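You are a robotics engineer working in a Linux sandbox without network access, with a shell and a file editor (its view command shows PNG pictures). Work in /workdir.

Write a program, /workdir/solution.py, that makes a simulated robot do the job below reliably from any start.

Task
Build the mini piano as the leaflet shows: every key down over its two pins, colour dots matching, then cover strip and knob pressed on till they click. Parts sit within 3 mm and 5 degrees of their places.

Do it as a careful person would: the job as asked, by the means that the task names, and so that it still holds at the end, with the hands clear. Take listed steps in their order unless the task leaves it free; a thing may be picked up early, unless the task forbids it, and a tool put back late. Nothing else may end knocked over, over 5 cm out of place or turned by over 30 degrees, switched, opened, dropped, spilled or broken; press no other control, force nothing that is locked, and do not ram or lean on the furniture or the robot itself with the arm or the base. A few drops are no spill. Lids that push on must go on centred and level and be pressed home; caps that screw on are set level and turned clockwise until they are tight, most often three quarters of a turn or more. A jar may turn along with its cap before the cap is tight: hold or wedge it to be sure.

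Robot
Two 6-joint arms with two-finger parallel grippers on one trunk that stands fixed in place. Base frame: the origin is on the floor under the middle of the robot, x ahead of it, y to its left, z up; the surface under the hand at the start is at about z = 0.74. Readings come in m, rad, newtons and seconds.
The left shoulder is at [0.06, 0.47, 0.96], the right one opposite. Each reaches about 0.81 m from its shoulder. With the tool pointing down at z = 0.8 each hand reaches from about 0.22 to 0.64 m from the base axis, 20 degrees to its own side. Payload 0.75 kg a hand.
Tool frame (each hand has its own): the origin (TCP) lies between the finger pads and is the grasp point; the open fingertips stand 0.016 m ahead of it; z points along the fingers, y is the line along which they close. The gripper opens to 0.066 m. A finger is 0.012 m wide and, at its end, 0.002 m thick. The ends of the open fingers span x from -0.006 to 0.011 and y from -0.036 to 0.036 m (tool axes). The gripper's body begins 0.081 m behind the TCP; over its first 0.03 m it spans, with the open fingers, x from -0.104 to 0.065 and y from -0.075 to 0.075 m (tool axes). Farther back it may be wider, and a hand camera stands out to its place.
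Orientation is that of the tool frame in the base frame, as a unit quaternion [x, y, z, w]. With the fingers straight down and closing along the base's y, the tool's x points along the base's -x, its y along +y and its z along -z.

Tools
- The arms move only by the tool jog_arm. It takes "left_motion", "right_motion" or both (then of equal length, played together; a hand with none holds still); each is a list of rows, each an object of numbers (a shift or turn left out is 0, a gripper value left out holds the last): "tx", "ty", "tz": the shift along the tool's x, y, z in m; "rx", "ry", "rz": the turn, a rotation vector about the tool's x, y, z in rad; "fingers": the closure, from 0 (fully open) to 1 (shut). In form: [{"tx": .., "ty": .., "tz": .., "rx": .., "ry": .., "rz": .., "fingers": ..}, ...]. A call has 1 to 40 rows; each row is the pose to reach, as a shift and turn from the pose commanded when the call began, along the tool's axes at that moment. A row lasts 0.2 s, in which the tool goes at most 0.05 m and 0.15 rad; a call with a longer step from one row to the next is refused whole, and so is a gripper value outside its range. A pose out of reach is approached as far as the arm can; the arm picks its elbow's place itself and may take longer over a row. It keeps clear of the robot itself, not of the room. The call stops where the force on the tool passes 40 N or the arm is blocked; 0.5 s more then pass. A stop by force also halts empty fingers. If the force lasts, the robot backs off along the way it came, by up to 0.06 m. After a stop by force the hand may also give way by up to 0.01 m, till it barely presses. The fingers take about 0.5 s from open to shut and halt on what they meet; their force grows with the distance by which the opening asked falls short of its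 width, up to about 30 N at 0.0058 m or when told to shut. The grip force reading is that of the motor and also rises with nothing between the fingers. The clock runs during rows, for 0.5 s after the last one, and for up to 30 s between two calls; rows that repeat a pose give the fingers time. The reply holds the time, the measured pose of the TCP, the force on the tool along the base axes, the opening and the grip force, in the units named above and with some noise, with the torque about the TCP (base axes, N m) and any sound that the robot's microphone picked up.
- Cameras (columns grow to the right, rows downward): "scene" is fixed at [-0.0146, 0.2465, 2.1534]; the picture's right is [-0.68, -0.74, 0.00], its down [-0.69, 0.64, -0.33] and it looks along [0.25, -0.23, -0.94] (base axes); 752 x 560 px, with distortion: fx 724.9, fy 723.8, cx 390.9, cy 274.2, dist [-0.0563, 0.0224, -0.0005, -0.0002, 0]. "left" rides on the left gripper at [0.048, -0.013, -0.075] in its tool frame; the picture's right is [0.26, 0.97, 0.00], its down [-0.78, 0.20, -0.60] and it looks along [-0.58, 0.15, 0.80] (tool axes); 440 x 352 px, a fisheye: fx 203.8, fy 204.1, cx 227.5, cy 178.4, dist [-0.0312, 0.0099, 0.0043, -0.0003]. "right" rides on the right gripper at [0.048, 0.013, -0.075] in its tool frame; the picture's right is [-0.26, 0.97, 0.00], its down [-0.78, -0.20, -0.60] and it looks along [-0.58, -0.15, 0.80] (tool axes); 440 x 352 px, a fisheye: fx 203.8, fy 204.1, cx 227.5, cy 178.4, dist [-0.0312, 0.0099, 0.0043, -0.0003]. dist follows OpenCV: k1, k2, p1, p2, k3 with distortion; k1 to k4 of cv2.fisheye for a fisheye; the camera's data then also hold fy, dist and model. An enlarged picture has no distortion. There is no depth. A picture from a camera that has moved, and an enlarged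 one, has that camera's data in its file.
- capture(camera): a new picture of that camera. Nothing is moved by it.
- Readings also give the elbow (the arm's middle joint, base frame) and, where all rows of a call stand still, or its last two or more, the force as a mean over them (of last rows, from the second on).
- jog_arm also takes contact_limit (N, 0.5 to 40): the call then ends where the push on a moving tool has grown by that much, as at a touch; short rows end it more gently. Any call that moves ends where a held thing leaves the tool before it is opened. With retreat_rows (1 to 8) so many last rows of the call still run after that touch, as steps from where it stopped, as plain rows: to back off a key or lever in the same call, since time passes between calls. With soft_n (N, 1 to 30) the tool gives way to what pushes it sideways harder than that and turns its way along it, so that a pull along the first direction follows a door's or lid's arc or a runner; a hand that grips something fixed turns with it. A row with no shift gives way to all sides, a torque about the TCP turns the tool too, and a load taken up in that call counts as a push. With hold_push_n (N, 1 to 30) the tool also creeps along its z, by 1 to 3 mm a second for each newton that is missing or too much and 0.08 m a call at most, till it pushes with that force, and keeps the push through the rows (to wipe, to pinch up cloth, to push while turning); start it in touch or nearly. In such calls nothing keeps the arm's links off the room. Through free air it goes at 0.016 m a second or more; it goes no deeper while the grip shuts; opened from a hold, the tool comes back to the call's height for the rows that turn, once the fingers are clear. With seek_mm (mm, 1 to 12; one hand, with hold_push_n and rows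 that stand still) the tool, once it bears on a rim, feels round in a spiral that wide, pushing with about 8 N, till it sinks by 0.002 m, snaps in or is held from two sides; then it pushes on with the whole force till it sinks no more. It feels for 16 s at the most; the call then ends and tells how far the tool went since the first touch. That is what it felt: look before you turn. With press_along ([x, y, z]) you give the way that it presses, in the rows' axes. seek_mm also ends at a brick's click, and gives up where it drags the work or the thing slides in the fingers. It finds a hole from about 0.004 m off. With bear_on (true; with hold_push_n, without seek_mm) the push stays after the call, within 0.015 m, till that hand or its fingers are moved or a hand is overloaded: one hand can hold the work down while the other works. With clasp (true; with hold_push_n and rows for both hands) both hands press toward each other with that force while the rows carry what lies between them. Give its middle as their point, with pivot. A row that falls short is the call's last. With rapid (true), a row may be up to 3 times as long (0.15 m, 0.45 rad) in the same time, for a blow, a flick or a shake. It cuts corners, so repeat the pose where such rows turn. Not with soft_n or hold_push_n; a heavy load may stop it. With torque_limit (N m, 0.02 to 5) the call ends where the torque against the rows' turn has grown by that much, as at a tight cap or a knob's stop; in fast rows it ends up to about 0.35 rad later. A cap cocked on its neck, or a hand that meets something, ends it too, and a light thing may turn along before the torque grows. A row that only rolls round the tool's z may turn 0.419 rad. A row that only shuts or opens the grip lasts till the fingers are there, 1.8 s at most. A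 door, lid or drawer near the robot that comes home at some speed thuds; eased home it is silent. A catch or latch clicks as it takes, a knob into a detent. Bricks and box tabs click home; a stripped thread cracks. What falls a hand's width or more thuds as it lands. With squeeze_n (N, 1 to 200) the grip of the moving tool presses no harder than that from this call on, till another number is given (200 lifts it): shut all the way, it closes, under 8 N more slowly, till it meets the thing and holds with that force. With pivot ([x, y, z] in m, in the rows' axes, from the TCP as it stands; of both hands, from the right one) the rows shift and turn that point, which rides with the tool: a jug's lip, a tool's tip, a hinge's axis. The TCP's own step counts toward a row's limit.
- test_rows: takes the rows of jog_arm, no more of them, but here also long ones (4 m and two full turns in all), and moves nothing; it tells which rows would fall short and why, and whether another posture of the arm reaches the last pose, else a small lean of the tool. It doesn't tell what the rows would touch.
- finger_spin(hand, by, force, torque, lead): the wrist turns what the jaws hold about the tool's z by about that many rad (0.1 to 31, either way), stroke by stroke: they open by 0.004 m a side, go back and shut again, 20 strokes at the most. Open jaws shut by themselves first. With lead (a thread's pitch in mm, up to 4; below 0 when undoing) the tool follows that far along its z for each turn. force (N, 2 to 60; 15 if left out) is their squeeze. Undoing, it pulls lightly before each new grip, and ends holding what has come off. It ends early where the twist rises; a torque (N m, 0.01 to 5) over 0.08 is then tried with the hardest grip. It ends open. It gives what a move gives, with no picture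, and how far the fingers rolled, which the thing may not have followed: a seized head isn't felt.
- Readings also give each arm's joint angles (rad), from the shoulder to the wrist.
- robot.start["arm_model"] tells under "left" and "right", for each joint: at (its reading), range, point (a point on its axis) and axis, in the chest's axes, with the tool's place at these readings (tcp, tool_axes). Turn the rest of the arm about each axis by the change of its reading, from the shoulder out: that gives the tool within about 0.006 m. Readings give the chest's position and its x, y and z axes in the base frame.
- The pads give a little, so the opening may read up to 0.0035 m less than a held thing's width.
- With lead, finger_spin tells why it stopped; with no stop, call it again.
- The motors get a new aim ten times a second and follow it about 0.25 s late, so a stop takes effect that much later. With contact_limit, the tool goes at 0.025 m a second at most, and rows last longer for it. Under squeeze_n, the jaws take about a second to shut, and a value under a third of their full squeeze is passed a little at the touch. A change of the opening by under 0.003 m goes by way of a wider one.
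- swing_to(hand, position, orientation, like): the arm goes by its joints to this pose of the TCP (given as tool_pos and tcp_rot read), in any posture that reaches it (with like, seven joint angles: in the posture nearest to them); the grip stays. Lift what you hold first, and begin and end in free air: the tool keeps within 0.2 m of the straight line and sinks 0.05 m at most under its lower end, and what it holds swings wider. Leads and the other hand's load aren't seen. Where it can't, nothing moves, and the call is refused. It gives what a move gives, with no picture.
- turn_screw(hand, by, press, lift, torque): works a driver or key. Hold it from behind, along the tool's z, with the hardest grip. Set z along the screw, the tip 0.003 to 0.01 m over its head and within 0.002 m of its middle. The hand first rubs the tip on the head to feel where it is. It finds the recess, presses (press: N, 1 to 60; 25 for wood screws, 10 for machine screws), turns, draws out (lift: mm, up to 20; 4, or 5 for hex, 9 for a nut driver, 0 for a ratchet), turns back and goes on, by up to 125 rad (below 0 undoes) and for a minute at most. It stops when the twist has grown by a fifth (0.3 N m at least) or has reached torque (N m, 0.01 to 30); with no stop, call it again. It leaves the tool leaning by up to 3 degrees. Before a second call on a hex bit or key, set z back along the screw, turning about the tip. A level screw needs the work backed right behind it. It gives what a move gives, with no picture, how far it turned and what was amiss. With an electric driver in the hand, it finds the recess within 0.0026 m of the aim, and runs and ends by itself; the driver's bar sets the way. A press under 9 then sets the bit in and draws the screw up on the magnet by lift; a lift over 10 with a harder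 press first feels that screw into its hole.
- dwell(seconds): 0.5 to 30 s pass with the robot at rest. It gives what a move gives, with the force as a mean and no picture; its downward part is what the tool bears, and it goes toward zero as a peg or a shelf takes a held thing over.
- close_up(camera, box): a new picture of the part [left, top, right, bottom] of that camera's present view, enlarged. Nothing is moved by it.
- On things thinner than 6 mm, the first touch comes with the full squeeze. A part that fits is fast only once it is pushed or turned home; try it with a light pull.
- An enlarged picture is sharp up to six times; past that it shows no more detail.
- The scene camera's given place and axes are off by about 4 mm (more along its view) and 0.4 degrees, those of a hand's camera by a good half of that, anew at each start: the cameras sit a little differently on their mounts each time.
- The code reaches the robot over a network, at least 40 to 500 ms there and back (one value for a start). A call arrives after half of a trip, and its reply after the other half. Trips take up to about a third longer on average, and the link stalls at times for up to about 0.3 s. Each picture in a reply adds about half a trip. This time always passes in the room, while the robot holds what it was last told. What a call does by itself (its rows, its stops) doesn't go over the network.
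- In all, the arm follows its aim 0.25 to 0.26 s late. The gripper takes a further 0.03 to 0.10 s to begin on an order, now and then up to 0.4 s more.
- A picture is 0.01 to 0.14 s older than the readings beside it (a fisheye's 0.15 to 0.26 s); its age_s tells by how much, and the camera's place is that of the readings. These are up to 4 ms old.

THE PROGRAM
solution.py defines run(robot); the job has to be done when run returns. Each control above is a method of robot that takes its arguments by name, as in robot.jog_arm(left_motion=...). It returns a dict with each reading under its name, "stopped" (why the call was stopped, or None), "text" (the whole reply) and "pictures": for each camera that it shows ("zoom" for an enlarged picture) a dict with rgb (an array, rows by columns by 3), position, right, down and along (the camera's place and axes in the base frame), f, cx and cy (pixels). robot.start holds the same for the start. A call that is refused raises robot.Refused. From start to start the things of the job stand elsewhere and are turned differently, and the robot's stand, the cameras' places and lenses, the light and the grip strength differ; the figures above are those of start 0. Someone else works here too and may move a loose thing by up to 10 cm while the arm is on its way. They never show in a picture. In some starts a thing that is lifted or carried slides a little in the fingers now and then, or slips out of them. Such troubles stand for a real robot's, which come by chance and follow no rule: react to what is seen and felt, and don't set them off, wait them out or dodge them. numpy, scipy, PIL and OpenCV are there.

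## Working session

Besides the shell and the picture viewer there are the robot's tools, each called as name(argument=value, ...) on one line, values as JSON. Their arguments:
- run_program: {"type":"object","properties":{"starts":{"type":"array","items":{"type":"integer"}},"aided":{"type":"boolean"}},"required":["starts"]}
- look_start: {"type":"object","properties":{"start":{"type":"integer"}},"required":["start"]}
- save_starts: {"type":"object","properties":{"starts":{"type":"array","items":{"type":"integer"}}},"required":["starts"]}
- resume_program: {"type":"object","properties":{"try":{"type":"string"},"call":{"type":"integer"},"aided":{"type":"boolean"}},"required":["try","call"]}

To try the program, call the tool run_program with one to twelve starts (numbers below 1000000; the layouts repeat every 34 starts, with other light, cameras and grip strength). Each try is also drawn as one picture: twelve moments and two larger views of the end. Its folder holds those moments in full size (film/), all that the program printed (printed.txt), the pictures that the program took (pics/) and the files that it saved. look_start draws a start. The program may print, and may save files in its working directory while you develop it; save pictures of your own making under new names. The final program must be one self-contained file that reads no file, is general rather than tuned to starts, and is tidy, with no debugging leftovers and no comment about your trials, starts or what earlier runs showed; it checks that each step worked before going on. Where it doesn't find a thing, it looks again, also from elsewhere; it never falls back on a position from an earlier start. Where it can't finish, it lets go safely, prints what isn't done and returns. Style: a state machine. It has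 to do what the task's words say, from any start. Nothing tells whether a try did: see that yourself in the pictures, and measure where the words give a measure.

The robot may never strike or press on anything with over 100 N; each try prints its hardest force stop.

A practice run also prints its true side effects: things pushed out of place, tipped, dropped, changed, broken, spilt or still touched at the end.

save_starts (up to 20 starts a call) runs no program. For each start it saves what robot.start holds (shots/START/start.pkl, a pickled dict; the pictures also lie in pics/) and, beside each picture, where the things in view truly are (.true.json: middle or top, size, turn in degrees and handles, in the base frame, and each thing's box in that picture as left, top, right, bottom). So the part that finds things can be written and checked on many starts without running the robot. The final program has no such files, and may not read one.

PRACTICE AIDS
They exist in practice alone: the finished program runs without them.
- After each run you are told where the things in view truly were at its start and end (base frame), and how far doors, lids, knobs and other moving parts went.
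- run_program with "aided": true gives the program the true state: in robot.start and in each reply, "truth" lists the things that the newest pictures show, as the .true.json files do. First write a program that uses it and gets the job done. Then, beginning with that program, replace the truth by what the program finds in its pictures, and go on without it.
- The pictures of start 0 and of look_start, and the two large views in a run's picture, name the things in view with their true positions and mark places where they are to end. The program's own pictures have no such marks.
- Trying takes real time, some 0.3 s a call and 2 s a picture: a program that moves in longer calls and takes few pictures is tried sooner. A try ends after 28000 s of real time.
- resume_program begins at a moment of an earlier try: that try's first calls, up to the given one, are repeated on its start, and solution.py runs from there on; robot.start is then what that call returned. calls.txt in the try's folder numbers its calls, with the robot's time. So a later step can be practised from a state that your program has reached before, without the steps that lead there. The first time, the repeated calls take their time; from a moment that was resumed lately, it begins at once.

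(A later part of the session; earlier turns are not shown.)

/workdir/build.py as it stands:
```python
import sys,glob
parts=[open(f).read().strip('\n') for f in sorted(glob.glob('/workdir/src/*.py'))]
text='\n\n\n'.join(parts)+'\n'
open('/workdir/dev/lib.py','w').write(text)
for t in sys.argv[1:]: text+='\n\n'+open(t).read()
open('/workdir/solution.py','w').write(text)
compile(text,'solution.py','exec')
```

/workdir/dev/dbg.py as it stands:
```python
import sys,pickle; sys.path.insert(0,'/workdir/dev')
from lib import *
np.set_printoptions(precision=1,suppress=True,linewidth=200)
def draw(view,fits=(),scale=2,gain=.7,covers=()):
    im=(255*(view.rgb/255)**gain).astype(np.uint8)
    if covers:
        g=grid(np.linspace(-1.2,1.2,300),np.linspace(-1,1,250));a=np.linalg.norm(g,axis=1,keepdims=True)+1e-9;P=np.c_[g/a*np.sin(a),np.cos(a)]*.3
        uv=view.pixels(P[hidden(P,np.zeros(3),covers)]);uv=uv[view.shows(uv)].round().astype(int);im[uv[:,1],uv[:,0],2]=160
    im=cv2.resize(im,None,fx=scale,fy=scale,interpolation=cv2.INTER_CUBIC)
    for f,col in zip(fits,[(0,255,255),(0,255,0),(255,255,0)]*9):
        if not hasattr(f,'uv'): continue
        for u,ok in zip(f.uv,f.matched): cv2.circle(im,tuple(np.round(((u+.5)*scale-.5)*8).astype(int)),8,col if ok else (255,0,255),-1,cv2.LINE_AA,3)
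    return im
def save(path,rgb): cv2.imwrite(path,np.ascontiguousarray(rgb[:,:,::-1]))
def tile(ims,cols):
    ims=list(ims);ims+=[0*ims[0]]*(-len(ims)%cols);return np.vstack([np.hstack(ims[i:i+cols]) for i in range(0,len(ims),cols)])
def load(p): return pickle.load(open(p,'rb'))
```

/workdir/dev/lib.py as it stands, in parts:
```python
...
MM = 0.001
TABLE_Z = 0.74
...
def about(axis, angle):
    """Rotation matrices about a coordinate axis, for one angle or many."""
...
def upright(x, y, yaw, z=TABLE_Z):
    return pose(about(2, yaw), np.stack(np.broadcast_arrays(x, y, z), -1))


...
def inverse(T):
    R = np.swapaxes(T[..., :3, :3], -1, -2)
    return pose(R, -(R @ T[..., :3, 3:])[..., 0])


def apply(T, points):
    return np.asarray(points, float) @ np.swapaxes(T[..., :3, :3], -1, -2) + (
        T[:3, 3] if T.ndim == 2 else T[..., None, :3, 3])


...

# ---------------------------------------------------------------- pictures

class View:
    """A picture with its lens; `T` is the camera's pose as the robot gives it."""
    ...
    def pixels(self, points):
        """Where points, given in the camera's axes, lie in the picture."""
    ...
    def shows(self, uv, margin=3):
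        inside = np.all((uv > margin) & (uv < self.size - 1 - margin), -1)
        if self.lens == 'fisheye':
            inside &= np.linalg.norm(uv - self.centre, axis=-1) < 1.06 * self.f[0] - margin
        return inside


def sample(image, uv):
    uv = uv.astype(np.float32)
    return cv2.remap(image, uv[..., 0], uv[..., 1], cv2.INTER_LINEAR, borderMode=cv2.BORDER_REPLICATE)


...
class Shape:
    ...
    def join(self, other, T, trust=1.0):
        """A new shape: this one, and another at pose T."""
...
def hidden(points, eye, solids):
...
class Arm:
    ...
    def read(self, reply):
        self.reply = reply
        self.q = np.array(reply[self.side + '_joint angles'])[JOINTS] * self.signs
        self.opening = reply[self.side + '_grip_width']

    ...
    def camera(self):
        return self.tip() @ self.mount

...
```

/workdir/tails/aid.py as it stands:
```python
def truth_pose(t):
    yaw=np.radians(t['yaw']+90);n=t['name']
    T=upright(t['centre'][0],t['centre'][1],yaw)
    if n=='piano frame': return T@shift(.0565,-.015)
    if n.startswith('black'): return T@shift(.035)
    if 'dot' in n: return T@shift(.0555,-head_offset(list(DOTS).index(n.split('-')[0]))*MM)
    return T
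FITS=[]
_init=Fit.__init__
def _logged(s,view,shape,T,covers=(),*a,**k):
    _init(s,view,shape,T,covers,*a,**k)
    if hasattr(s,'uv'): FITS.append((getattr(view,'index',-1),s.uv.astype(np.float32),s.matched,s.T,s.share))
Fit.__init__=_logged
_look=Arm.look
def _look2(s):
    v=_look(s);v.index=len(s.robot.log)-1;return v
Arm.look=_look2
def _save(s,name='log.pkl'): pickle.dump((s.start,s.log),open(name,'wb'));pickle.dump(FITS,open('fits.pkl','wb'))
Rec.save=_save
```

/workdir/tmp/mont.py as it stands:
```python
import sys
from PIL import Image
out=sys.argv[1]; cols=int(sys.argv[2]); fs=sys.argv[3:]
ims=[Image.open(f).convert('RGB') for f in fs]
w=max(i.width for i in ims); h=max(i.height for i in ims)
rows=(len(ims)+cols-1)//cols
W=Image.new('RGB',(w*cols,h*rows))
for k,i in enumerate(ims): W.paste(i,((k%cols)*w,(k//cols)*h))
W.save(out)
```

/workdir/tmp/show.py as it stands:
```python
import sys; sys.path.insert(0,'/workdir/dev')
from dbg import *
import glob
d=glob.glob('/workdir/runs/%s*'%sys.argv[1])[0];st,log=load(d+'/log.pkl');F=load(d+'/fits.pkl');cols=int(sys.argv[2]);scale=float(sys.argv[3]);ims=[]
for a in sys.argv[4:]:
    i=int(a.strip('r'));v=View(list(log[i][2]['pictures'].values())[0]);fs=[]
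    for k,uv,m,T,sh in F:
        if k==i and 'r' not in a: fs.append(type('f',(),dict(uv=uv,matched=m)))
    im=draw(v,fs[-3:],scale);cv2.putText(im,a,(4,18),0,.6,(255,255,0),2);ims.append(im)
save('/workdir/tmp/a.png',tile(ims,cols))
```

```bash
cd /workdir && cat runs/013_start4/printed.txt | cut -c1-190 | head -70
```

```text
fingers [-0.2  2.  -0.1  1.3  0.2 -2.1] 0.7934782608695652
[5] frame [  2.3  -3.8  -2.2 -23.6  12.8  59.3] 0.95
[7] frame [-2.8 -1.4 -0.5 -1.3  1.6 -1.5] 0.97
[10] frame [-2.2  1.7 -0.3 -0.  -2.8  2.4] 0.97
[12] frame [-0.8  3.   0.1  1.6  2.6  2.9] 0.85
errors [ -1.9  -7.2   4.6  10.2 -22.6  55.3  -3.2   0.3  -0.4]
[16] locate [ 2.   0.3 -0.9  0.6 -1.  53.7] 0.52
[18] locate [ -0.6   0.4   0.7   0.2  -2.3 -10.6] 0.55
[20] locate [ 0.3  0.   0.8 -0.1 -1.1 -3.7] 0.69
  at grip [-3.2  0.3 -0.6  0.2 -3.5 -2.4]
  opening 0.0116 20.5 None
[23] held [-0.3  0.5 -0.2  3.2 16.4  7.8] 0.96 0.0116
[26] err [-1.8 -1.6 57.8 -1.8 -1.4 57.9] slip [ 2.7  0.   0.2 -3.9 -5.2  2.6] 0.86 F [ 2.5  0.3  0.7 -0.1 -1.3  1.2] 1.0 201
[28] err [-2.5 -0.  20.9 -2.5 -0.3 21.7] slip [-0.   0.2 -0.1  1.1  6.3  0.9] 0.67 F [-0.1 -0.2  0.9 -1.3  0.5 -0.9] 1.0 173
[30] err [ 0.5  0.5 25.5  0.5  0.2 25.7] slip [ 0.   0.  -0.1 -2.8  2.4  1.5] 0.85 F [ 0.3  0.  -0.7  0.3 -0.7  1.5] 1.0 166
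[32] err [ 1.9 -0.5 15.9  1.9 -0.2 15.7] slip [-0.2  0.   0.2  5.3  6.1 -6.4] 0.74 F [-0.3  0.7  1.1  2.9 -1.4 -0.9] 1.0 141
[34] err [ 1.6 -0.3 16.4  1.6 -0.4 17. ] slip [-0.2  0.1  0.1  3.4  8.5 -1.5] 0.67 F [ 0.4 -1.  -1.5 -0.4 -2.9  0.1] 1.0 142
[36] err [ 1.9 -0.  14.8  1.9 -0.  14.9] slip [-0.2  0.1  0.1  4.3  8.2 -3. ] 0.67 F [-0.8  0.4  0.7 -0.8  2.3 -0.5] 1.0 133
[38] err [ 2.3 -0.1  7.6  2.3  0.3  7.6] slip [-0.1  0.   0.2  4.1  7.7 -2.7] 0.67 F [-0.2 -0.1 -0.1 -0.7  0.3  2.6] 0.99 123
[42] SEATED black key [ -0.1  -0.2   3.2 -26.1 -17.2  -1.5] 0.3 0.98
[46] locate [-1.1  0.3 -0.6  1.3  0.5 -3.4] 0.75
[48] locate [-0.2 -0.3  1.3 -0.5  1.7 -2.1] 0.76
[50] locate [ 0.2 -0.4 -0.1 -0.3  2.6 -0.2] 0.85
  at grip [ 0.9  2.1 -1.7 -5.5  2.1 -5.6]
  opening 0.0116 19.5 None
[53] held [ 0.3 -1.   0.3 10.2 -9.5 10.7] 0.58 0.0116
[57] err [ 2.9 -0.  59.4  2.9 -0.1 60.6] slip [-0.7 -0.2 -1.4  0.2 21.4 -4.4] 0.58 F [-3.8 -0.  -1.1 -3.3  3.8 -1.9] 0.71 119
[59] err [-0.7  0.1 25.7 -0.7  0.2 26.3] slip [-0.2 -0.   0.1 -3.9  6.1  2.3] 0.56 F [-0.1 -0.5  0.  -1.2  1.4  1.1] 0.74 126
[61] err [-0.4  0.3 12.8 -0.4 -0.2 12.7] slip [ -0.1   0.1   0.4 -12.2   2.7   6.9] 0.51 F [ 0.5  0.2  0.3  4.9  1.2 -1.3] 0.71 122
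[63] err [ 0.5 -0.3  6.7  0.5  0.1  4.4] slip [  0.7  -0.5   3.8  -2.2 -34.9  -3.4] 0.44 F [-0.8 -0.  -0.3 -2.4 -0.5 -0.3] 0.68 106
[67] SEATED black key [-0.4  0.3 10.2 14.2 11.7 -2.2] 0.41 0.77
[71] locate [ 2.2  0.9  1.6 -0.2 -1.2  3.1] 1.0
[73] locate [ 0.  -0.3  0.8 -0.1 -2.9  0.5] 0.97
[75] locate [-1.5 -0.  -1.6 -0.9  3.5 -0.5] 0.97
  at grip [ 0.2  0.1 -1.1 -0.9  2.6  0.6]
  opening 0.0216 19.4 None
[78] held [-0.6 -0.4 -0.1 -1.1  6.  -6.7] 0.9 0.0216
[81] err [-3.7 -0.2 58.5 -3.7  0.2 59. ] slip [-0.1  0.1  0.1  3.7  0.4  0.5] 0.94 F [ 3.8 -0.2  1.2  2.7 -4.7  1.8] 0.84 207
[83] err [-0.3 -0.3 28.8 -0.3 -0.4 29. ] slip [ 0.  -0.  -0.  -0.5  0.2 -0. ] 0.95 F [-0.4  0.7 -0.2  0.3 -0.2  0.1] 0.77 185
[85] err [ 0.8 -0.  19.2  0.8 -0.1 19. ] slip [-0.   0.   0.   1.1 -0.2  0. ] 0.98 F [-0.  -0.1  0.9  0.8 -1.5 -1.1] 0.78 184
[87] err [ 0.1 -0.2 19.3  0.1 -0.3 19.2] slip [ 0.  -0.  -0.1 -2.4  0.1  0.1] 0.98 F [ 0.1 -0.6 -0.5 -0.6  1.7  0.2] 0.76 183
[89] err [-0.6 -0.5  9.3 -0.6 -1.1  9. ] slip [ 0.2  0.2  0.4 -2.1 -6.1  2.5] 1.0 F [ 0.4  1.1  0.8  0.8 -3.2  2.2] 0.76 180
[93] SEATED orange key [-0.5 -0.   0.2 -5.1  3.3  3. ] 0.98 0.73
[97] locate [-1.5  0.3 -0.9  0.5 -0.3 -6.5] 1.0
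[99] locate [ 0.7 -0.4  0.5  0.3 -2.2  1.2] 1.0
[101] locate [-0.6  0.2  0.5  0.2 -0.3 -1.3] 1.0
  at grip [-1.5 -1.7 -1.7  5.6 -5.8  4.8]
  opening 0.0219 18.9 None
[104] held [  0.2   0.1   0.2   2.2  -1.5 -18.5] 0.88 0.0219
[107] err [ 4.3 -1.  61.3  4.3 -1.3 61.4] slip [ 0.   0.1 -0.  -0.5  3.5  1.5] 0.9 F [-5.  -1.5 -2.8 -5.7  6.7 -3.8] 0.65 246
[109] err [-1.9 -2.6 29.6 -1.9 -1.9 29.4] slip [ 0.1 -0.   0.2  2.4 -2.5 -0.7] 0.96 F [0.5 0.2 0.  2.5 2.2 4. ] 0.62 213
[111] err [-0.6 -0.7 30.1 -0.6 -0.9 30.5] slip [-0.1  0.1 -0.1  1.  -0.4  0.1] 0.97 F [ 0.5  0.5  0.7 -0.2 -0.6  1. ] 0.6 205
[113] err [ 0.9  0.2 32.3  0.9  0.4 31.8] slip [ 0.1 -0.   0.7  2.5 -3.7 -0.1] 0.96 F [-0.5 -0.1 -0.6 -0.3 -1.1  1.3] 0.62 210
[115] err [-0.  -0.8 18.1 -0.  -0.7 17.8] slip [-0.1  0.  -0.3  0.7  1.  -0. ] 0.99 F [ 0.6  0.6  1.6  0.4 -0.  -1.9] 0.55 168
[117] err [-0.6 -0.6 17.9 -0.6 -0.8 18.3] slip [-0.   0.  -0.   1.7 -0.   0. ] 0.99 F [-0.6 -1.5 -1.6 -3.1  1.5 -2.3] 0.58 177
[119] err [ 0.5  0.5 19.5  0.5  0.5 19.3] slip [ 0.  -0.   0.  -0.2  0.5  0.2] 0.97 F [ 0.3  0.4  0.4  0.9 -0.6  1.2] 0.56 172
[121] err [ 0.6 -0.3 17.   0.6 -0.4 16.2] slip [-0.1  0.1 -0.3 -0.3  1.8  0.3] 1.0 F [ 0.3  0.4  0.6  0.8 -0.9  1.1] 0.56 164
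[125] SEATED pink key [-0.3 -0.2  0.3 10.4 -6.5 -7.5] 1.0 0.67
```

```bash
cd /workdir && python3 tmp/show.py 013 3 1.3 16r 23r 28r 42r 46r 53r 59r 63r 67r && echo ok
```

```text
ok
```

View /workdir/tmp/a.png

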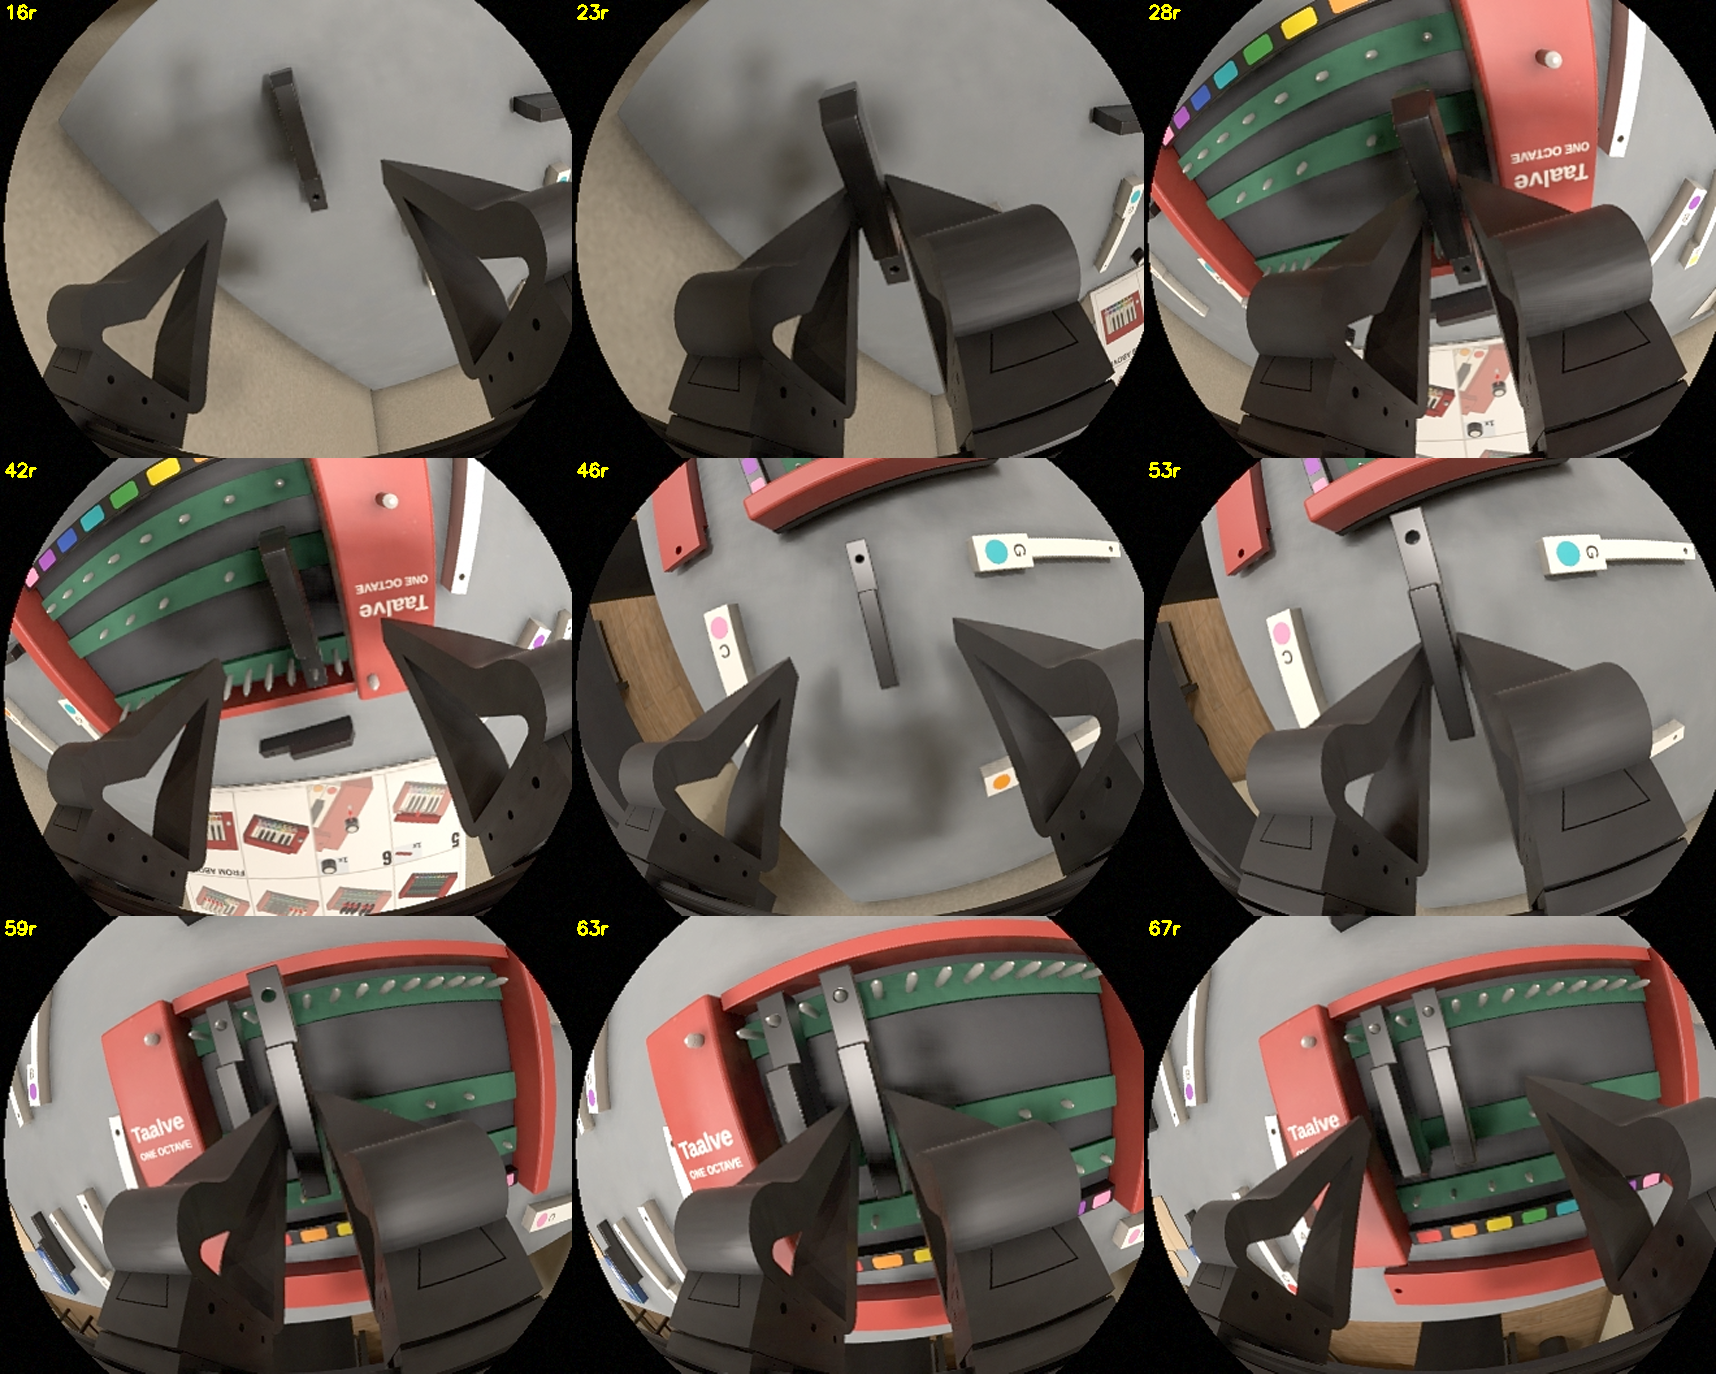

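```bash
cd /workdir && cat > tmp/top.py <<'E'
import sys; sys.path.insert(0,'/workdir/dev')
from dbg import *
ims=[]
for s in map(int,sys.argv[1:]):
    st=load('shots/%d/start.pkl'%s);v=View(st['pictures']['scene'])
    xs=np.arange(.9,.1,-.0025);ys=np.arange(.6,-.8,-.0025);G=np.stack(np.meshgrid(xs,ys,indexing='ij'),-1)
    uv=v.pixels(apply(inverse(v.T),np.concatenate([G,np.full(G.shape[:2]+(1,),.75)],-1)))
    im=sample(v.rgb,uv);im[~v.shows(uv,0)]=0;cv2.putText(im,str(s),(4,18),0,.6,(255,255,0),2);ims.append(im)
save('tmp/a.png',tile(ims,3))
E
python3 tmp/top.py 1 3 5 7 10 13 17 21 25 28 31 33 && echo ok
```

```text
ok
```

View /workdir/tmp/a.png

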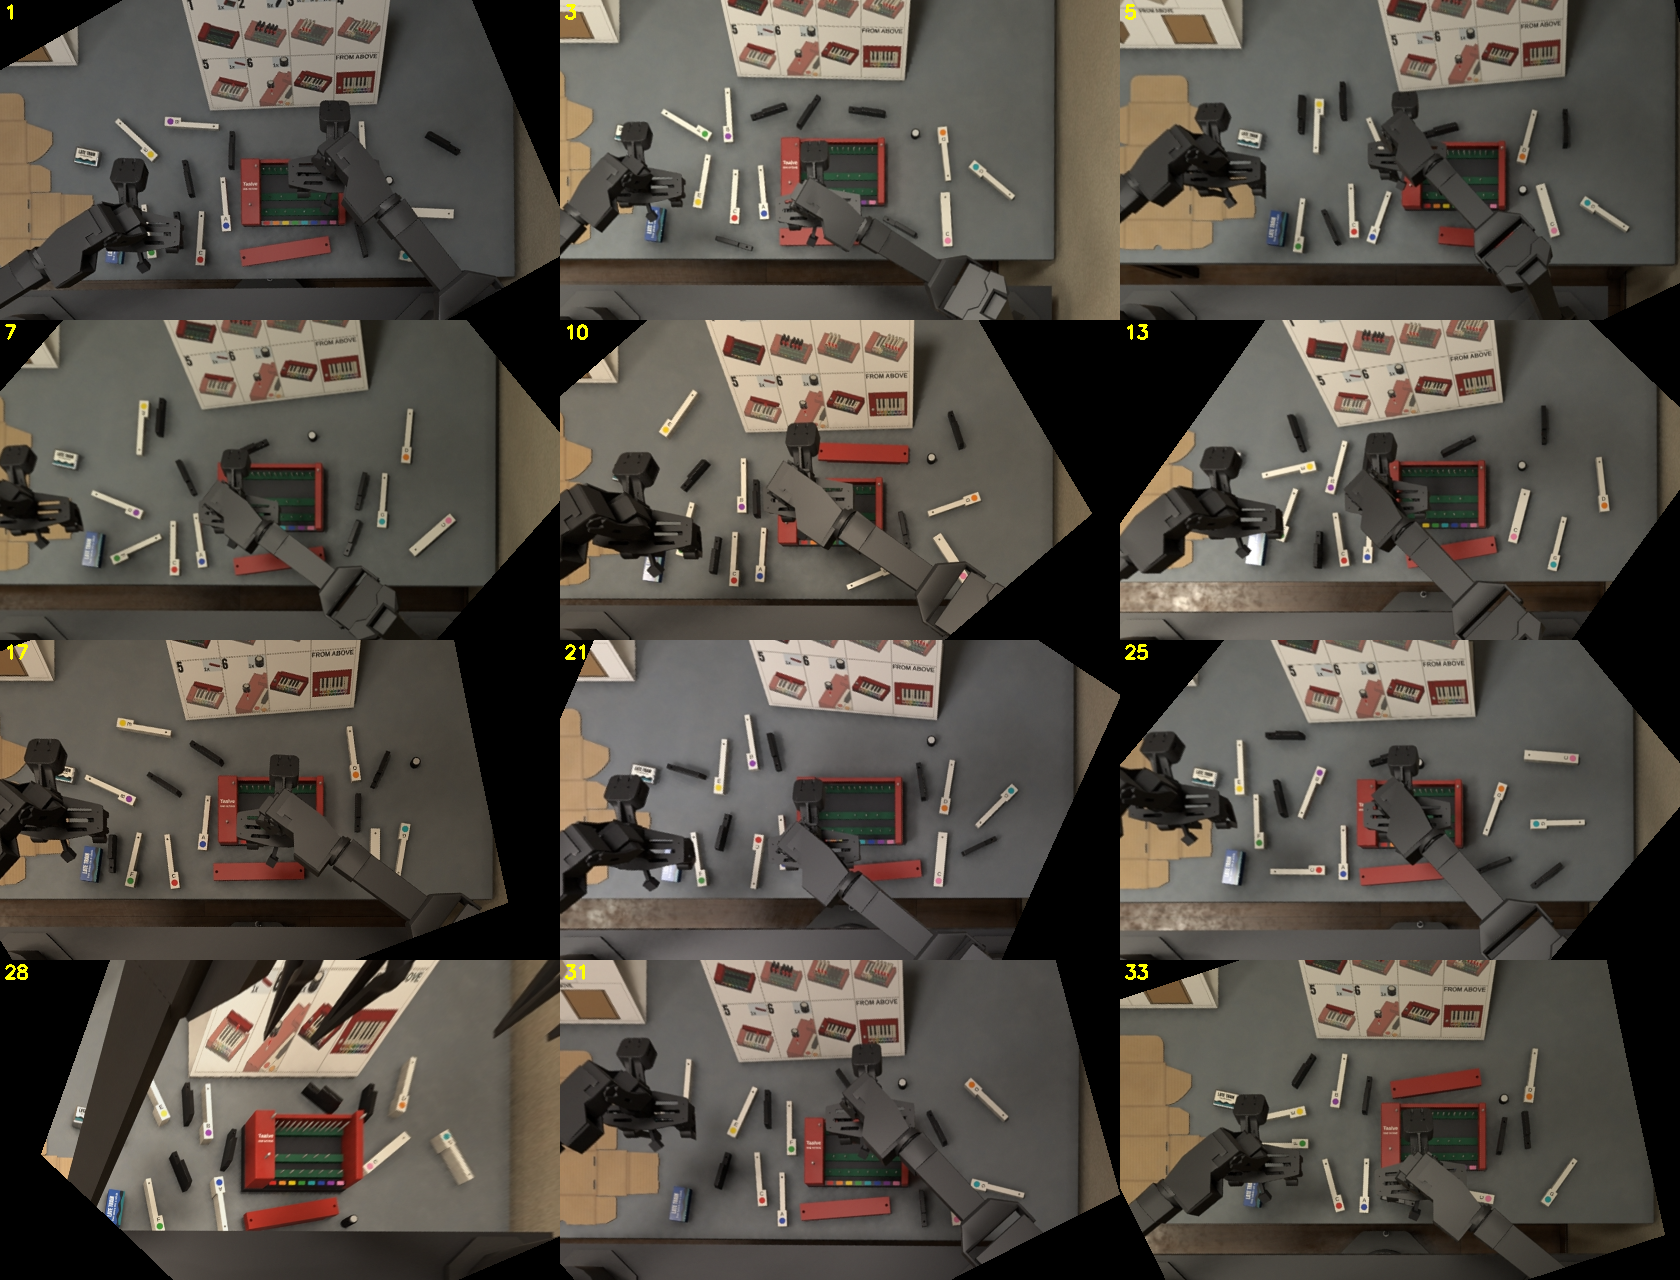

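```bash
cd /workdir && df -h . | tail -1 && ls runs/013_start4/pics | head -5 && du -sh runs/013_start4 && head -c 600 runs/013_start4/calls.txt && cat > src/45_finder.py <<'E'
# ---------------------------------------------------------------- finding things on the table

CELL = 2.5 * MM
MAP_CORNER = np.array([0.1, -0.85])
MAP_SIZE = (320, 600)
MAP_XY = MAP_CORNER + CELL * np.moveaxis(np.indices(MAP_SIZE), 0, -1)


def stamp(rectangles, yaw):
    """A kernel that averages over rectangles, given in millimetres, turned by yaw."""
    half = int(max(np.hypot(max(-x0, x1), max(-y0, y1)) for x0, x1, y0, y1 in rectangles) * MM / CELL) + 1
    x, y = np.tensordot(about(2, -yaw)[:2, :2], np.mgrid[-half:half + 1, -half:half + 1] * CELL / MM, 1)
    inside = lambda v, low, high: np.clip(np.minimum(v - low, high - v) * MM / CELL + 0.5, 0, 1)
    kernel = sum(inside(x, x0, x1) * inside(y, y0, y1) for x0, x1, y0, y1 in rectangles)
    return (kernel / kernel.sum()).astype(np.float32)


def bar_pattern(length, width, gap):
    """A bar, and two halves of a border round it."""
    x, y = length / 2, width / 2
    return ([(-x, x, -y, y)], [(-x, x, y + gap, y + gap + 7), (x + gap, x + gap + 14, -y, y)],
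            [(-x, x, -y - gap - 7, -y - gap), (-x - gap - 14, -x - gap, -y, y)])


def peaks(feature, pattern, yaws, least, apart):
    """Where a feature fills the pattern's first region and none of its others: (score, pose) pairs."""
    best, heading = np.zeros(MAP_SIZE, np.float32), np.zeros(MAP_SIZE)
    for yaw in yaws:
        inside, *around = (cv2.filter2D(feature, -1, stamp(region, yaw)) for region in pattern)
        score = inside - np.max(around, 0)
        heading[score > best] = yaw
        best = np.maximum(best, score)
    found = []
    while best.max() > least and len(found) < 14:
        cell = np.unravel_index(best.argmax(), MAP_SIZE)
        T = upright(*MAP_XY[cell], heading[cell])
        found.append((best[cell], T))
        best[np.all(np.abs((MAP_XY - T[:2, 3]) @ T[:2, :2]) < np.array(apart) * MM, -1)] = 0
    return found


class TopView:
    """A picture laid out flat at some height, and compared with the table's own colour."""

    def __init__(self, view, camera, height, covers=()):
        points = apply(inverse(camera), np.dstack([MAP_XY, np.full(MAP_SIZE, TABLE_Z + height)]))
        uv = view.pixels(points)
        steep = camera[2, 3] - TABLE_Z > 0.4 * np.linalg.norm(points, axis=-1)
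        self.seen = view.shows(uv) & (points[..., 2] > 0) & steep
        self.seen[self.seen] = ~hidden(points[self.seen], np.zeros(3), covers)
        logs = np.log(sample(view.rgb.astype(np.float32), uv) + 8)
        middle = self.seen & (np.abs(MAP_XY - (0.42, -0.15)) < (0.2, 0.45)).all(-1)
        ground = np.median(logs[middle if middle.any() else self.seen], 0)
        for tolerance in (0.3, 0.2, 0.15):
            self.compare(logs - ground)
            weight = (self.seen & (np.abs(self.light) < tolerance) & (self.tint < 0.1))[..., None] + 1e-3
            blurred = cv2.GaussianBlur(np.dstack([np.where(weight > 1, logs, ground) * weight, weight])[::4, ::4],
                                       (0, 0), 5)
            ground = cv2.resize(blurred[..., :3] / blurred[..., 3:], MAP_SIZE[::-1])
        self.compare(logs - ground)
        self.bare = self.seen & (np.abs(self.light + 0.05) < 0.25) & (self.tint < 0.12)

    def compare(self, change):
        self.light = change.mean(-1)
        self.tint = np.linalg.norm(change - self.light[..., None], axis=-1)
        self.redness = change[..., 0] - change[..., 1:].mean(-1)

    def ramp(self, value, low, high):
        return (np.clip((value - low) / (high - low), 0, 1) * self.seen).astype(np.float32)

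    def white(self):
        return self.ramp(self.light, 0.15, 0.45)

    def dark(self):
        return self.ramp(-self.light, 0.08, 0.5) * self.ramp(-self.tint, -0.4, -0.2)

    def red(self):
        return self.ramp(self.redness, 0.3, 0.7)
E
python3 build.py && cat > tmp/det1.py <<'E'
import sys,json,time; sys.path.insert(0,'/workdir/dev')
from dbg import *
exec(open('tails/aid.py').read().split('FITS')[0])
H=np.arange(24)*np.pi/24
for s in range(34):
    st=load('shots/%d/start.pkl'%s);v=View(st['pictures']['scene']);tr=json.load(open('shots/%d/pics/000_scene.true.json'%s))['things']
    t0=time.time();tv=TopView(v,v.T,.015);tf=TopView(v,v.T,.04)
    R=dict(dot=peaks(np.maximum(tv.white(),tv.ramp(tv.tint,.2,.4)*(1-tv.red())),bar_pattern(130,11,12),H,.3,(100,16)),black=peaks(tv.dark(),bar_pattern(90,12,12),H,.12,(75,18)),
     cover=peaks(tv.red(),bar_pattern(220,38,10),H,.3,(150,40)),
     frame=peaks(tf.red(),([(-78,78,81,126),(-78,78,-126,-111),(72,80,-110,80)],[(-60,55,-95,65)],[(-78,78,138,150),(-78,78,-150,-138),(92,104,-120,120),(-104,-92,-120,120)]),np.arange(48)*np.pi/24,.3,(150,150)))
    out=''
    for k,L in R.items():
        T=[t for t in tr if k in t['name']];ok=[];bad=[]
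        for sc,P in L:
            d=min([np.hypot(*(P[:2,3]-t['centre'][:2])) for t in T]+[9])
            (ok if d<.025 else bad).append((sc,d))
        out+=' | %s %d/%d min %.2f d%2.0f F %s'%(k,len(ok),len(T),min([o[0] for o in ok]+[9]),max([o[1] for o in ok]+[0])*1e3,' '.join('%.2f'%b[0] for b in bad[:2]))
    print(s,out)
print(time.time()-t0)
E
python3 tmp/det1.py
```

```text
/dev/vda        252G  1.9G   80G   3% /
000_left.json
000_left.png
000_right.json
000_right.png
000_scene.json
39M	runs/013_start4
1 1.0 s swing_to
2 2.0 s swing_to
3 7.1 s jog_arm
4 12.2 s jog_arm
5 17.6 s jog_arm
6 17.9 s capture
7 22.8 s jog_arm
8 23.2 s capture
9 32.8 s jog_arm
10 34.2 s jog_arm
11 34.6 s capture
12 39.3 s jog_arm
13 39.7 s capture
14 41.6 s jog_arm
15 42.7 s jog_arm
16 47.9 s jog_arm
17 48.3 s capture
18 51.1 s jog_arm
19 51.5 s capture
20 54.6 s jog_arm
21 54.9 s capture
22 56.8 s jog_arm
23 59.6 s jog_arm
24 60.0 s capture
25 62.2 s jog_arm
26 68.5 s jog_arm
27 68.8 s capture
28 72.4 s jog_arm
29 72.8 s capture
30 75.3 s jog_arm
31 75.7 s capture
32 78.4 s jog_arm
33 78.7 s capture
34 81.0 s jog_ar0  | dot 7/8 min 0.62 d21 F 0.74 0.68 | black 5/5 min 0.50 d22 F 0.75 0.64 | cover 1/1 min 0.98 d17 F 0.53 0.40 | frame 1/1 min 0.71 d18 F 0.56 0.44
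1  | dot 5/8 min 0.78 d17 F 0.68 0.67 | black 5/5 min 0.69 d17 F 0.86 0.84 | cover 1/1 min 0.89 d 4 F 0.62 | frame 1/1 min 0.71 d 1 F 0.56 0.48
2  | dot 5/8 min 0.83 d11 F 0.73 0.65 | black 4/5 min 0.77 d11 F 0.95 0.93 | cover 1/1 min 0.98 d 8 F 0.66 0.43 | frame 1/1 min 0.95 d11 F 0.58 0.53
3  | dot 8/8 min 0.86 d11 F 0.83 0.68 | black 4/5 min 0.69 d 6 F 0.78 0.76 | cover 1/1 min 0.34 d 4 F 0.52 0.38 | frame 0/0 min 9.00 d 0 F 0.78 0.46
4  | dot 7/8 min 0.88 d13 F 0.70 0.70 | black 4/5 min 0.91 d12 F 0.82 0.78 | cover 0/1 min 9.00 d 0 F 0.56 0.38 | frame 1/1 min 0.87 d11 F 0.53 0.30
5  | dot 7/8 min 0.90 d10 F 0.66 0.58 | black 5/5 min 0.71 d20 F 0.80 0.79 | cover 0/1 min 9.00 d 0 F 0.43 0.40 | frame 1/1 min 0.57 d19 F 0.32 0.31
6  | dot 7/8 min 0.84 d11 F 0.64 0.63 | black 4/5 min 0.82 d 9 F 0.78 0.76 | cover 1/1 min 0.62 d18 F 0.63 0.35 | frame 1/1 min 0.78 d 4 F 0.57 0.41
7  | dot 8/8 min 0.87 d14 F 0.67 0.60 | black 3/5 min 0.86 d16 F 0.82 0.80 | cover 1/1 min 0.58 d12 F 0.45 0.32 | frame 0/1 min 9.00 d 0 F 0.47 0.39
8  | dot 8/8 min 0.59 d18 F 0.72 0.71 | black 4/5 min 0.85 d21 F 0.92 0.79 | cover 1/1 min 0.63 d13 F 0.40 0.34 | frame 0/0 min 9.00 d 0 F 0.61 0.43
9  | dot 4/8 min 0.92 d11 F 0.67 0.61 | black 5/5 min 0.79 d17 F 0.82 0.76 | cover 1/1 min 0.79 d 9 F 0.65 0.41 | frame 1/1 min 0.93 d 7 F 0.57 0.47
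10  | dot 7/8 min 0.73 d10 F 0.66 0.53 | black 5/5 min 0.67 d 8 F 0.86 0.84 | cover 1/1 min 1.00 d 2 F 0.36 | frame 0/1 min 9.00 d 0 F 0.65 0.53
11  | dot 8/8 min 0.88 d20 F 0.66 0.57 | black 4/5 min 0.82 d22 F 0.85 0.83 | cover 1/1 min 0.85 d 9 F 0.43 0.30 | frame 0/1 min 9.00 d 0 F 0.59 0.55
12  | dot 6/8 min 0.86 d12 F 0.81 0.72 | black 5/5 min 0.78 d14 F 0.84 0.77 | cover 0/1 min 9.00 d 0 F 0.40 0.39 | frame 0/0 min 9.00 d 0 F 0.50 0.34
13  | dot 7/8 min 0.77 d10 F 0.82 0.73 | black 3/5 min 0.84 d18 F 0.92 0.84 | cover 1/1 min 0.58 d 8 F 0.42 0.41 | frame 0/1 min 9.00 d 0 F 0.49 0.46
14  | dot 7/8 min 0.85 d10 F 0.78 0.65 | black 2/5 min 0.72 d17 F 0.85 0.85 | cover 1/1 min 0.99 d 9 F 0.65 | frame 1/1 min 0.69 d 6 F 0.59 0.53
15  | dot 6/8 min 0.88 d22 F 0.66 0.58 | black 5/5 min 0.86 d15 F 0.83 0.76 | cover 0/1 min 9.00 d 0 F 0.84 0.40 | frame 0/1 min 9.00 d 0 F 0.60 0.56
16  | dot 7/8 min 0.86 d11 F 0.71 0.67 | black 3/5 min 0.79 d 7 F 0.77 0.74 | cover 1/1 min 0.99 d 2 F 0.38 0.30 | frame 0/1 min 9.00 d 0 F 0.55 0.53
17  | dot 7/8 min 0.87 d13 F 0.64 0.58 | black 5/5 min 0.67 d 6 F 0.82 0.76 | cover 1/1 min 0.97 d 5 F 0.66 0.31 | frame 1/1 min 0.79 d 7 F 0.57 0.50
18  | dot 8/8 min 0.60 d23 F 0.67 0.60 | black 1/5 min 0.95 d10 F 0.78 0.77 | cover 1/1 min 0.59 d24 F 0.39 | frame 0/1 min 9.00 d 0 F 0.54 0.37
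19  | dot 8/8 min 0.44 d14 F 0.68 0.58 | black 5/5 min 0.68 d17 F 0.83 0.80 | cover 1/1 min 0.98 d14 F 0.59 0.34 | frame 1/1 min 0.81 d11 F 0.53 0.52
20  | dot 6/8 min 0.89 d16 F 0.76 0.70 | black 5/5 min 0.85 d21 F 0.88 0.82 | cover 1/1 min 0.98 d10 F 0.63 0.37 | frame 0/0 min 9.00 d 0 F 0.70 0.58
21  | dot 7/8 min 0.85 d11 F 0.72 0.66 | black 5/5 min 0.71 d11 F 0.81 0.77 | cover 1/1 min 0.70 d19 F 0.38 0.31 | frame 0/1 min 9.00 d 0 F 0.56 0.53
22  | dot 5/8 min 0.82 d18 F 0.74 0.53 | black 4/5 min 0.72 d16 F 0.84 0.84 | cover 1/1 min 0.95 d13 F 0.64 0.43 | frame 1/1 min 0.85 d16 F 0.62 0.60
23  | dot 7/8 min 0.89 d13 F 0.74 0.67 | black 2/5 min 0.77 d 4 F 0.85 0.84 | cover 1/1 min 0.91 d12 F 0.43 0.42 | frame 1/1 min 0.58 d 5 F 0.53 0.45
24  | dot 6/8 min 0.84 d 8 F 0.71 0.67 | black 3/5 min 0.62 d12 F 0.97 0.88 | cover 1/1 min 0.87 d 4 F 0.62 0.48 | frame 1/1 min 0.95 d 4 F 0.60 0.58
25  | dot 8/8 min 0.90 d 9 F 0.69 0.63 | black 4/5 min 0.72 d10 F 0.85 0.83 | cover 1/1 min 0.83 d20 F 0.44 0.39 | frame 1/1 min 0.72 d 6 F 0.55 0.41
26  | dot 8/8 min 0.88 d15 F 0.69 0.56 | black 4/5 min 0.77 d11 F 0.78 0.77 | cover 1/1 min 0.45 d 4 F 0.43 0.39 | frame 1/1 min 0.66 d 8 F 0.38 0.33
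27  | dot 6/8 min 0.68 d12 F 0.86 0.67 | black 3/5 min 0.94 d13 F 0.79 0.77 | cover 0/1 min 9.00 d 0 F 0.38 0.30 | frame 0/0 min 9.00 d 0 F 0.52 0.30
28  | dot 7/8 min 0.70 d10 F 0.68 0.62 | black 4/5 min 0.51 d15 F 0.82 0.80 | cover 1/1 min 0.99 d 8 F 0.71 0.55 | frame 0/0 min 9.00 d 0 F 0.85 0.59
29  | dot 7/8 min 0.89 d 5 F 0.70 0.69 | black 5/5 min 0.74 d16 F 0.96 0.82 | cover 1/1 min 0.48 d 4 F 0.58 0.32 | frame 0/0 min 9.00 d 0 F 0.78 0.52
30  | dot 7/8 min 0.50 d14 F 0.74 0.66 | black 5/5 min 0.80 d17 F 0.87 0.87 | cover 0/1 min 9.00 d 0 F 0.37 0.31 | frame 0/1 min 9.00 d 0 F 0.36 0.30
31  | dot 7/8 min 0.69 d22 F 0.78 0.69 | black 3/5 min 0.65 d21 F 0.77 0.75 | cover 1/1 min 0.93 d11 F 0.68 0.31 | frame 1/1 min 0.67 d13 F 0.60 0.51
32  | dot 8/8 min 0.87 d13 F 0.70 0.59 | black 4/5 min 0.89 d13 F 0.86 0.85 | cover 1/1 min 0.94 d 8 F 0.66 0.32 | frame 0/0 min 9.00 d 0 F 0.68 0.58
33  | dot 7/8 min 0.68 d25 F 0.78 0.70 | black 4/5 min 0.76 d13 F 0.86 0.86 | cover 1/1 min 0.99 d 7 F 0.63 0.39 | frame 0/0 min 9.00 d 0 F 0.84 0.53
7.1504504680633545
```

```bash
cd /workdir && cat > tmp/x.py <<'E'
import sys,json,time; sys.path.insert(0,'/workdir/dev')
from dbg import *
from collections import Counter
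o=[];c=Counter()
for s in range(34):
    st=load('shots/%d/start.pkl'%s);p=st['pictures']['scene'];o.append('%d:(%.2f %.2f %.2f f%d)'%(s,*p['position'],p['f']))
    for cam in ('scene','left','right'):
        f=[t for t in json.load(open('shots/%d/pics/000_%s.true.json'%(s,cam)))['things'] if 'frame' in t['name']]
        if f: c[tuple(f[0]['centre'][:2])]+=1;break
print(' '.join(o));print(c);print([k for k in st]);print(st['arm_model']['left']['range'], st['arm_model']['right']['range'])
names=Counter()
for s in range(34):
    for cam in ('scene','left','right'):
        for t in json.load(open('shots/%d/pics/000_%s.true.json'%(s,cam)))['things']:
            if not any(k in t['name'] for k in ('key','frame','cover','knob')): names[(t['name'],tuple(t['size']),tuple(t['foot_top_z']))]+=1
print(names)
print([ (round(load('shots/%d/start.pkl'%s)['left_tool_pos'][2],2),round(load('shots/%d/start.pkl'%s)['right_tool_pos'][2],2)) for s in range(34)])
E
python3 tmp/x.py
```

```text
0:(-0.01 0.25 2.15 f724) 1:(0.18 -0.17 1.88 f616) 2:(0.10 -0.18 1.82 f654) 3:(0.08 -0.18 2.17 f724) 4:(0.28 -0.13 1.86 f649) 5:(-0.05 -0.38 2.15 f724) 6:(0.20 -0.19 1.86 f607) 7:(0.07 -0.41 2.13 f724) 8:(0.15 -0.20 1.87 f667) 9:(0.04 -0.11 2.16 f724) 10:(0.11 -0.25 1.81 f632) 11:(0.14 -0.27 1.85 f633) 12:(0.12 -0.28 1.84 f518) 13:(0.22 -0.38 1.83 f613) 14:(0.21 -0.14 1.85 f689) 15:(0.10 -0.32 1.84 f500) 16:(0.05 -0.21 1.83 f558) 17:(0.14 -0.12 1.83 f662) 18:(0.03 -0.26 2.15 f724) 19:(0.06 -0.21 2.23 f724) 20:(0.27 -0.36 1.85 f491) 21:(0.24 -0.33 1.84 f546) 22:(-0.02 0.04 2.16 f724) 23:(0.21 -0.35 1.85 f580) 24:(0.08 -0.02 1.84 f624) 25:(0.16 -0.38 1.83 f613) 26:(0.09 -0.11 2.20 f724) 27:(0.08 -0.25 2.17 f724) 28:(-0.18 0.52 1.38 f724) 29:(0.25 -0.16 1.84 f570) 30:(0.24 -0.26 1.85 f579) 31:(0.09 -0.26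 1.84 f630) 32:(0.12 -0.41 2.11 f724) 33:(0.24 -0.15 1.82 f647)
Counter({(0.463, -0.082): 8, (0.413, -0.132): 4, (0.463, -0.132): 3, (0.463, -0.182): 3, (0.413, -0.232): 2, (0.363, -0.182): 1, (0.463, -0.232): 1, (0.413, -0.082): 1, (0.363, -0.082): 1, (0.363, -0.132): 1})
['stopped', 'text', 't', 'left_tool_pos', 'left_tcp_rot', 'left_wrist_force', 'left_moment', 'left_grip_width', 'left_grip_force', 'left_joint angles', 'left_elbow', 'right_tool_pos', 'right_tcp_rot', 'right_wrist_force', 'right_moment', 'right_grip_width', 'right_grip_force', 'right_joint angles', 'right_elbow', 'chest position', 'chest axes', 'pictures', 'arm_model']
[[-3.05433, 3.05433], [-1.81514, 1.22173], [0.0, 0.0], [0.03491, 3.10669], [-3.05433, 3.05433], [-1.8326, 2.19911], [-3.05433, 3.05433]] [[-3.05433, 3.05433], [-1.81514, 1.22173], [0.0, 0.0], [0.03491, 3.10669], [-3.05433, 3.05433], [-1.8326, 2.19911], [-3.05433, 3.05433]]
Counter({('memory stick box', (0.085, 0.04, 0.016), (0.74, 0.756)): 27})
[(1.06, 1.03), (1.06, 1.05), (1.02, 1.03), (1.02, 1.08), (1.08, 1.0), (1.06, 0.99), (1.07, 1.0), (1.04, 0.99), (0.99, 1.07), (1.08, 1.06), (1.09, 1.02), (0.96, 1.01), (1.0, 1.06), (1.02, 0.96), (1.03, 0.96), (1.06, 0.99), (1.0, 1.0), (1.06, 1.01), (1.03, 1.05), (1.05, 1.0), (1.02, 1.08), (1.05, 1.01), (1.05, 1.01), (1.01, 0.98), (0.99, 0.96), (1.02, 0.99), (1.0, 0.99), (1.0, 1.09), (1.05, 1.08), (0.99, 1.05), (1.03, 0.96), (1.02, 1.02), (0.99, 1.04), (1.0, 1.02)]
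```

```bash
cd /workdir && python3 tmp/mont.py tmp/b.png 2 shots/28/pics/000_scene.png shots/10/pics/000_scene.png && echo ok
```

```text
ok
```

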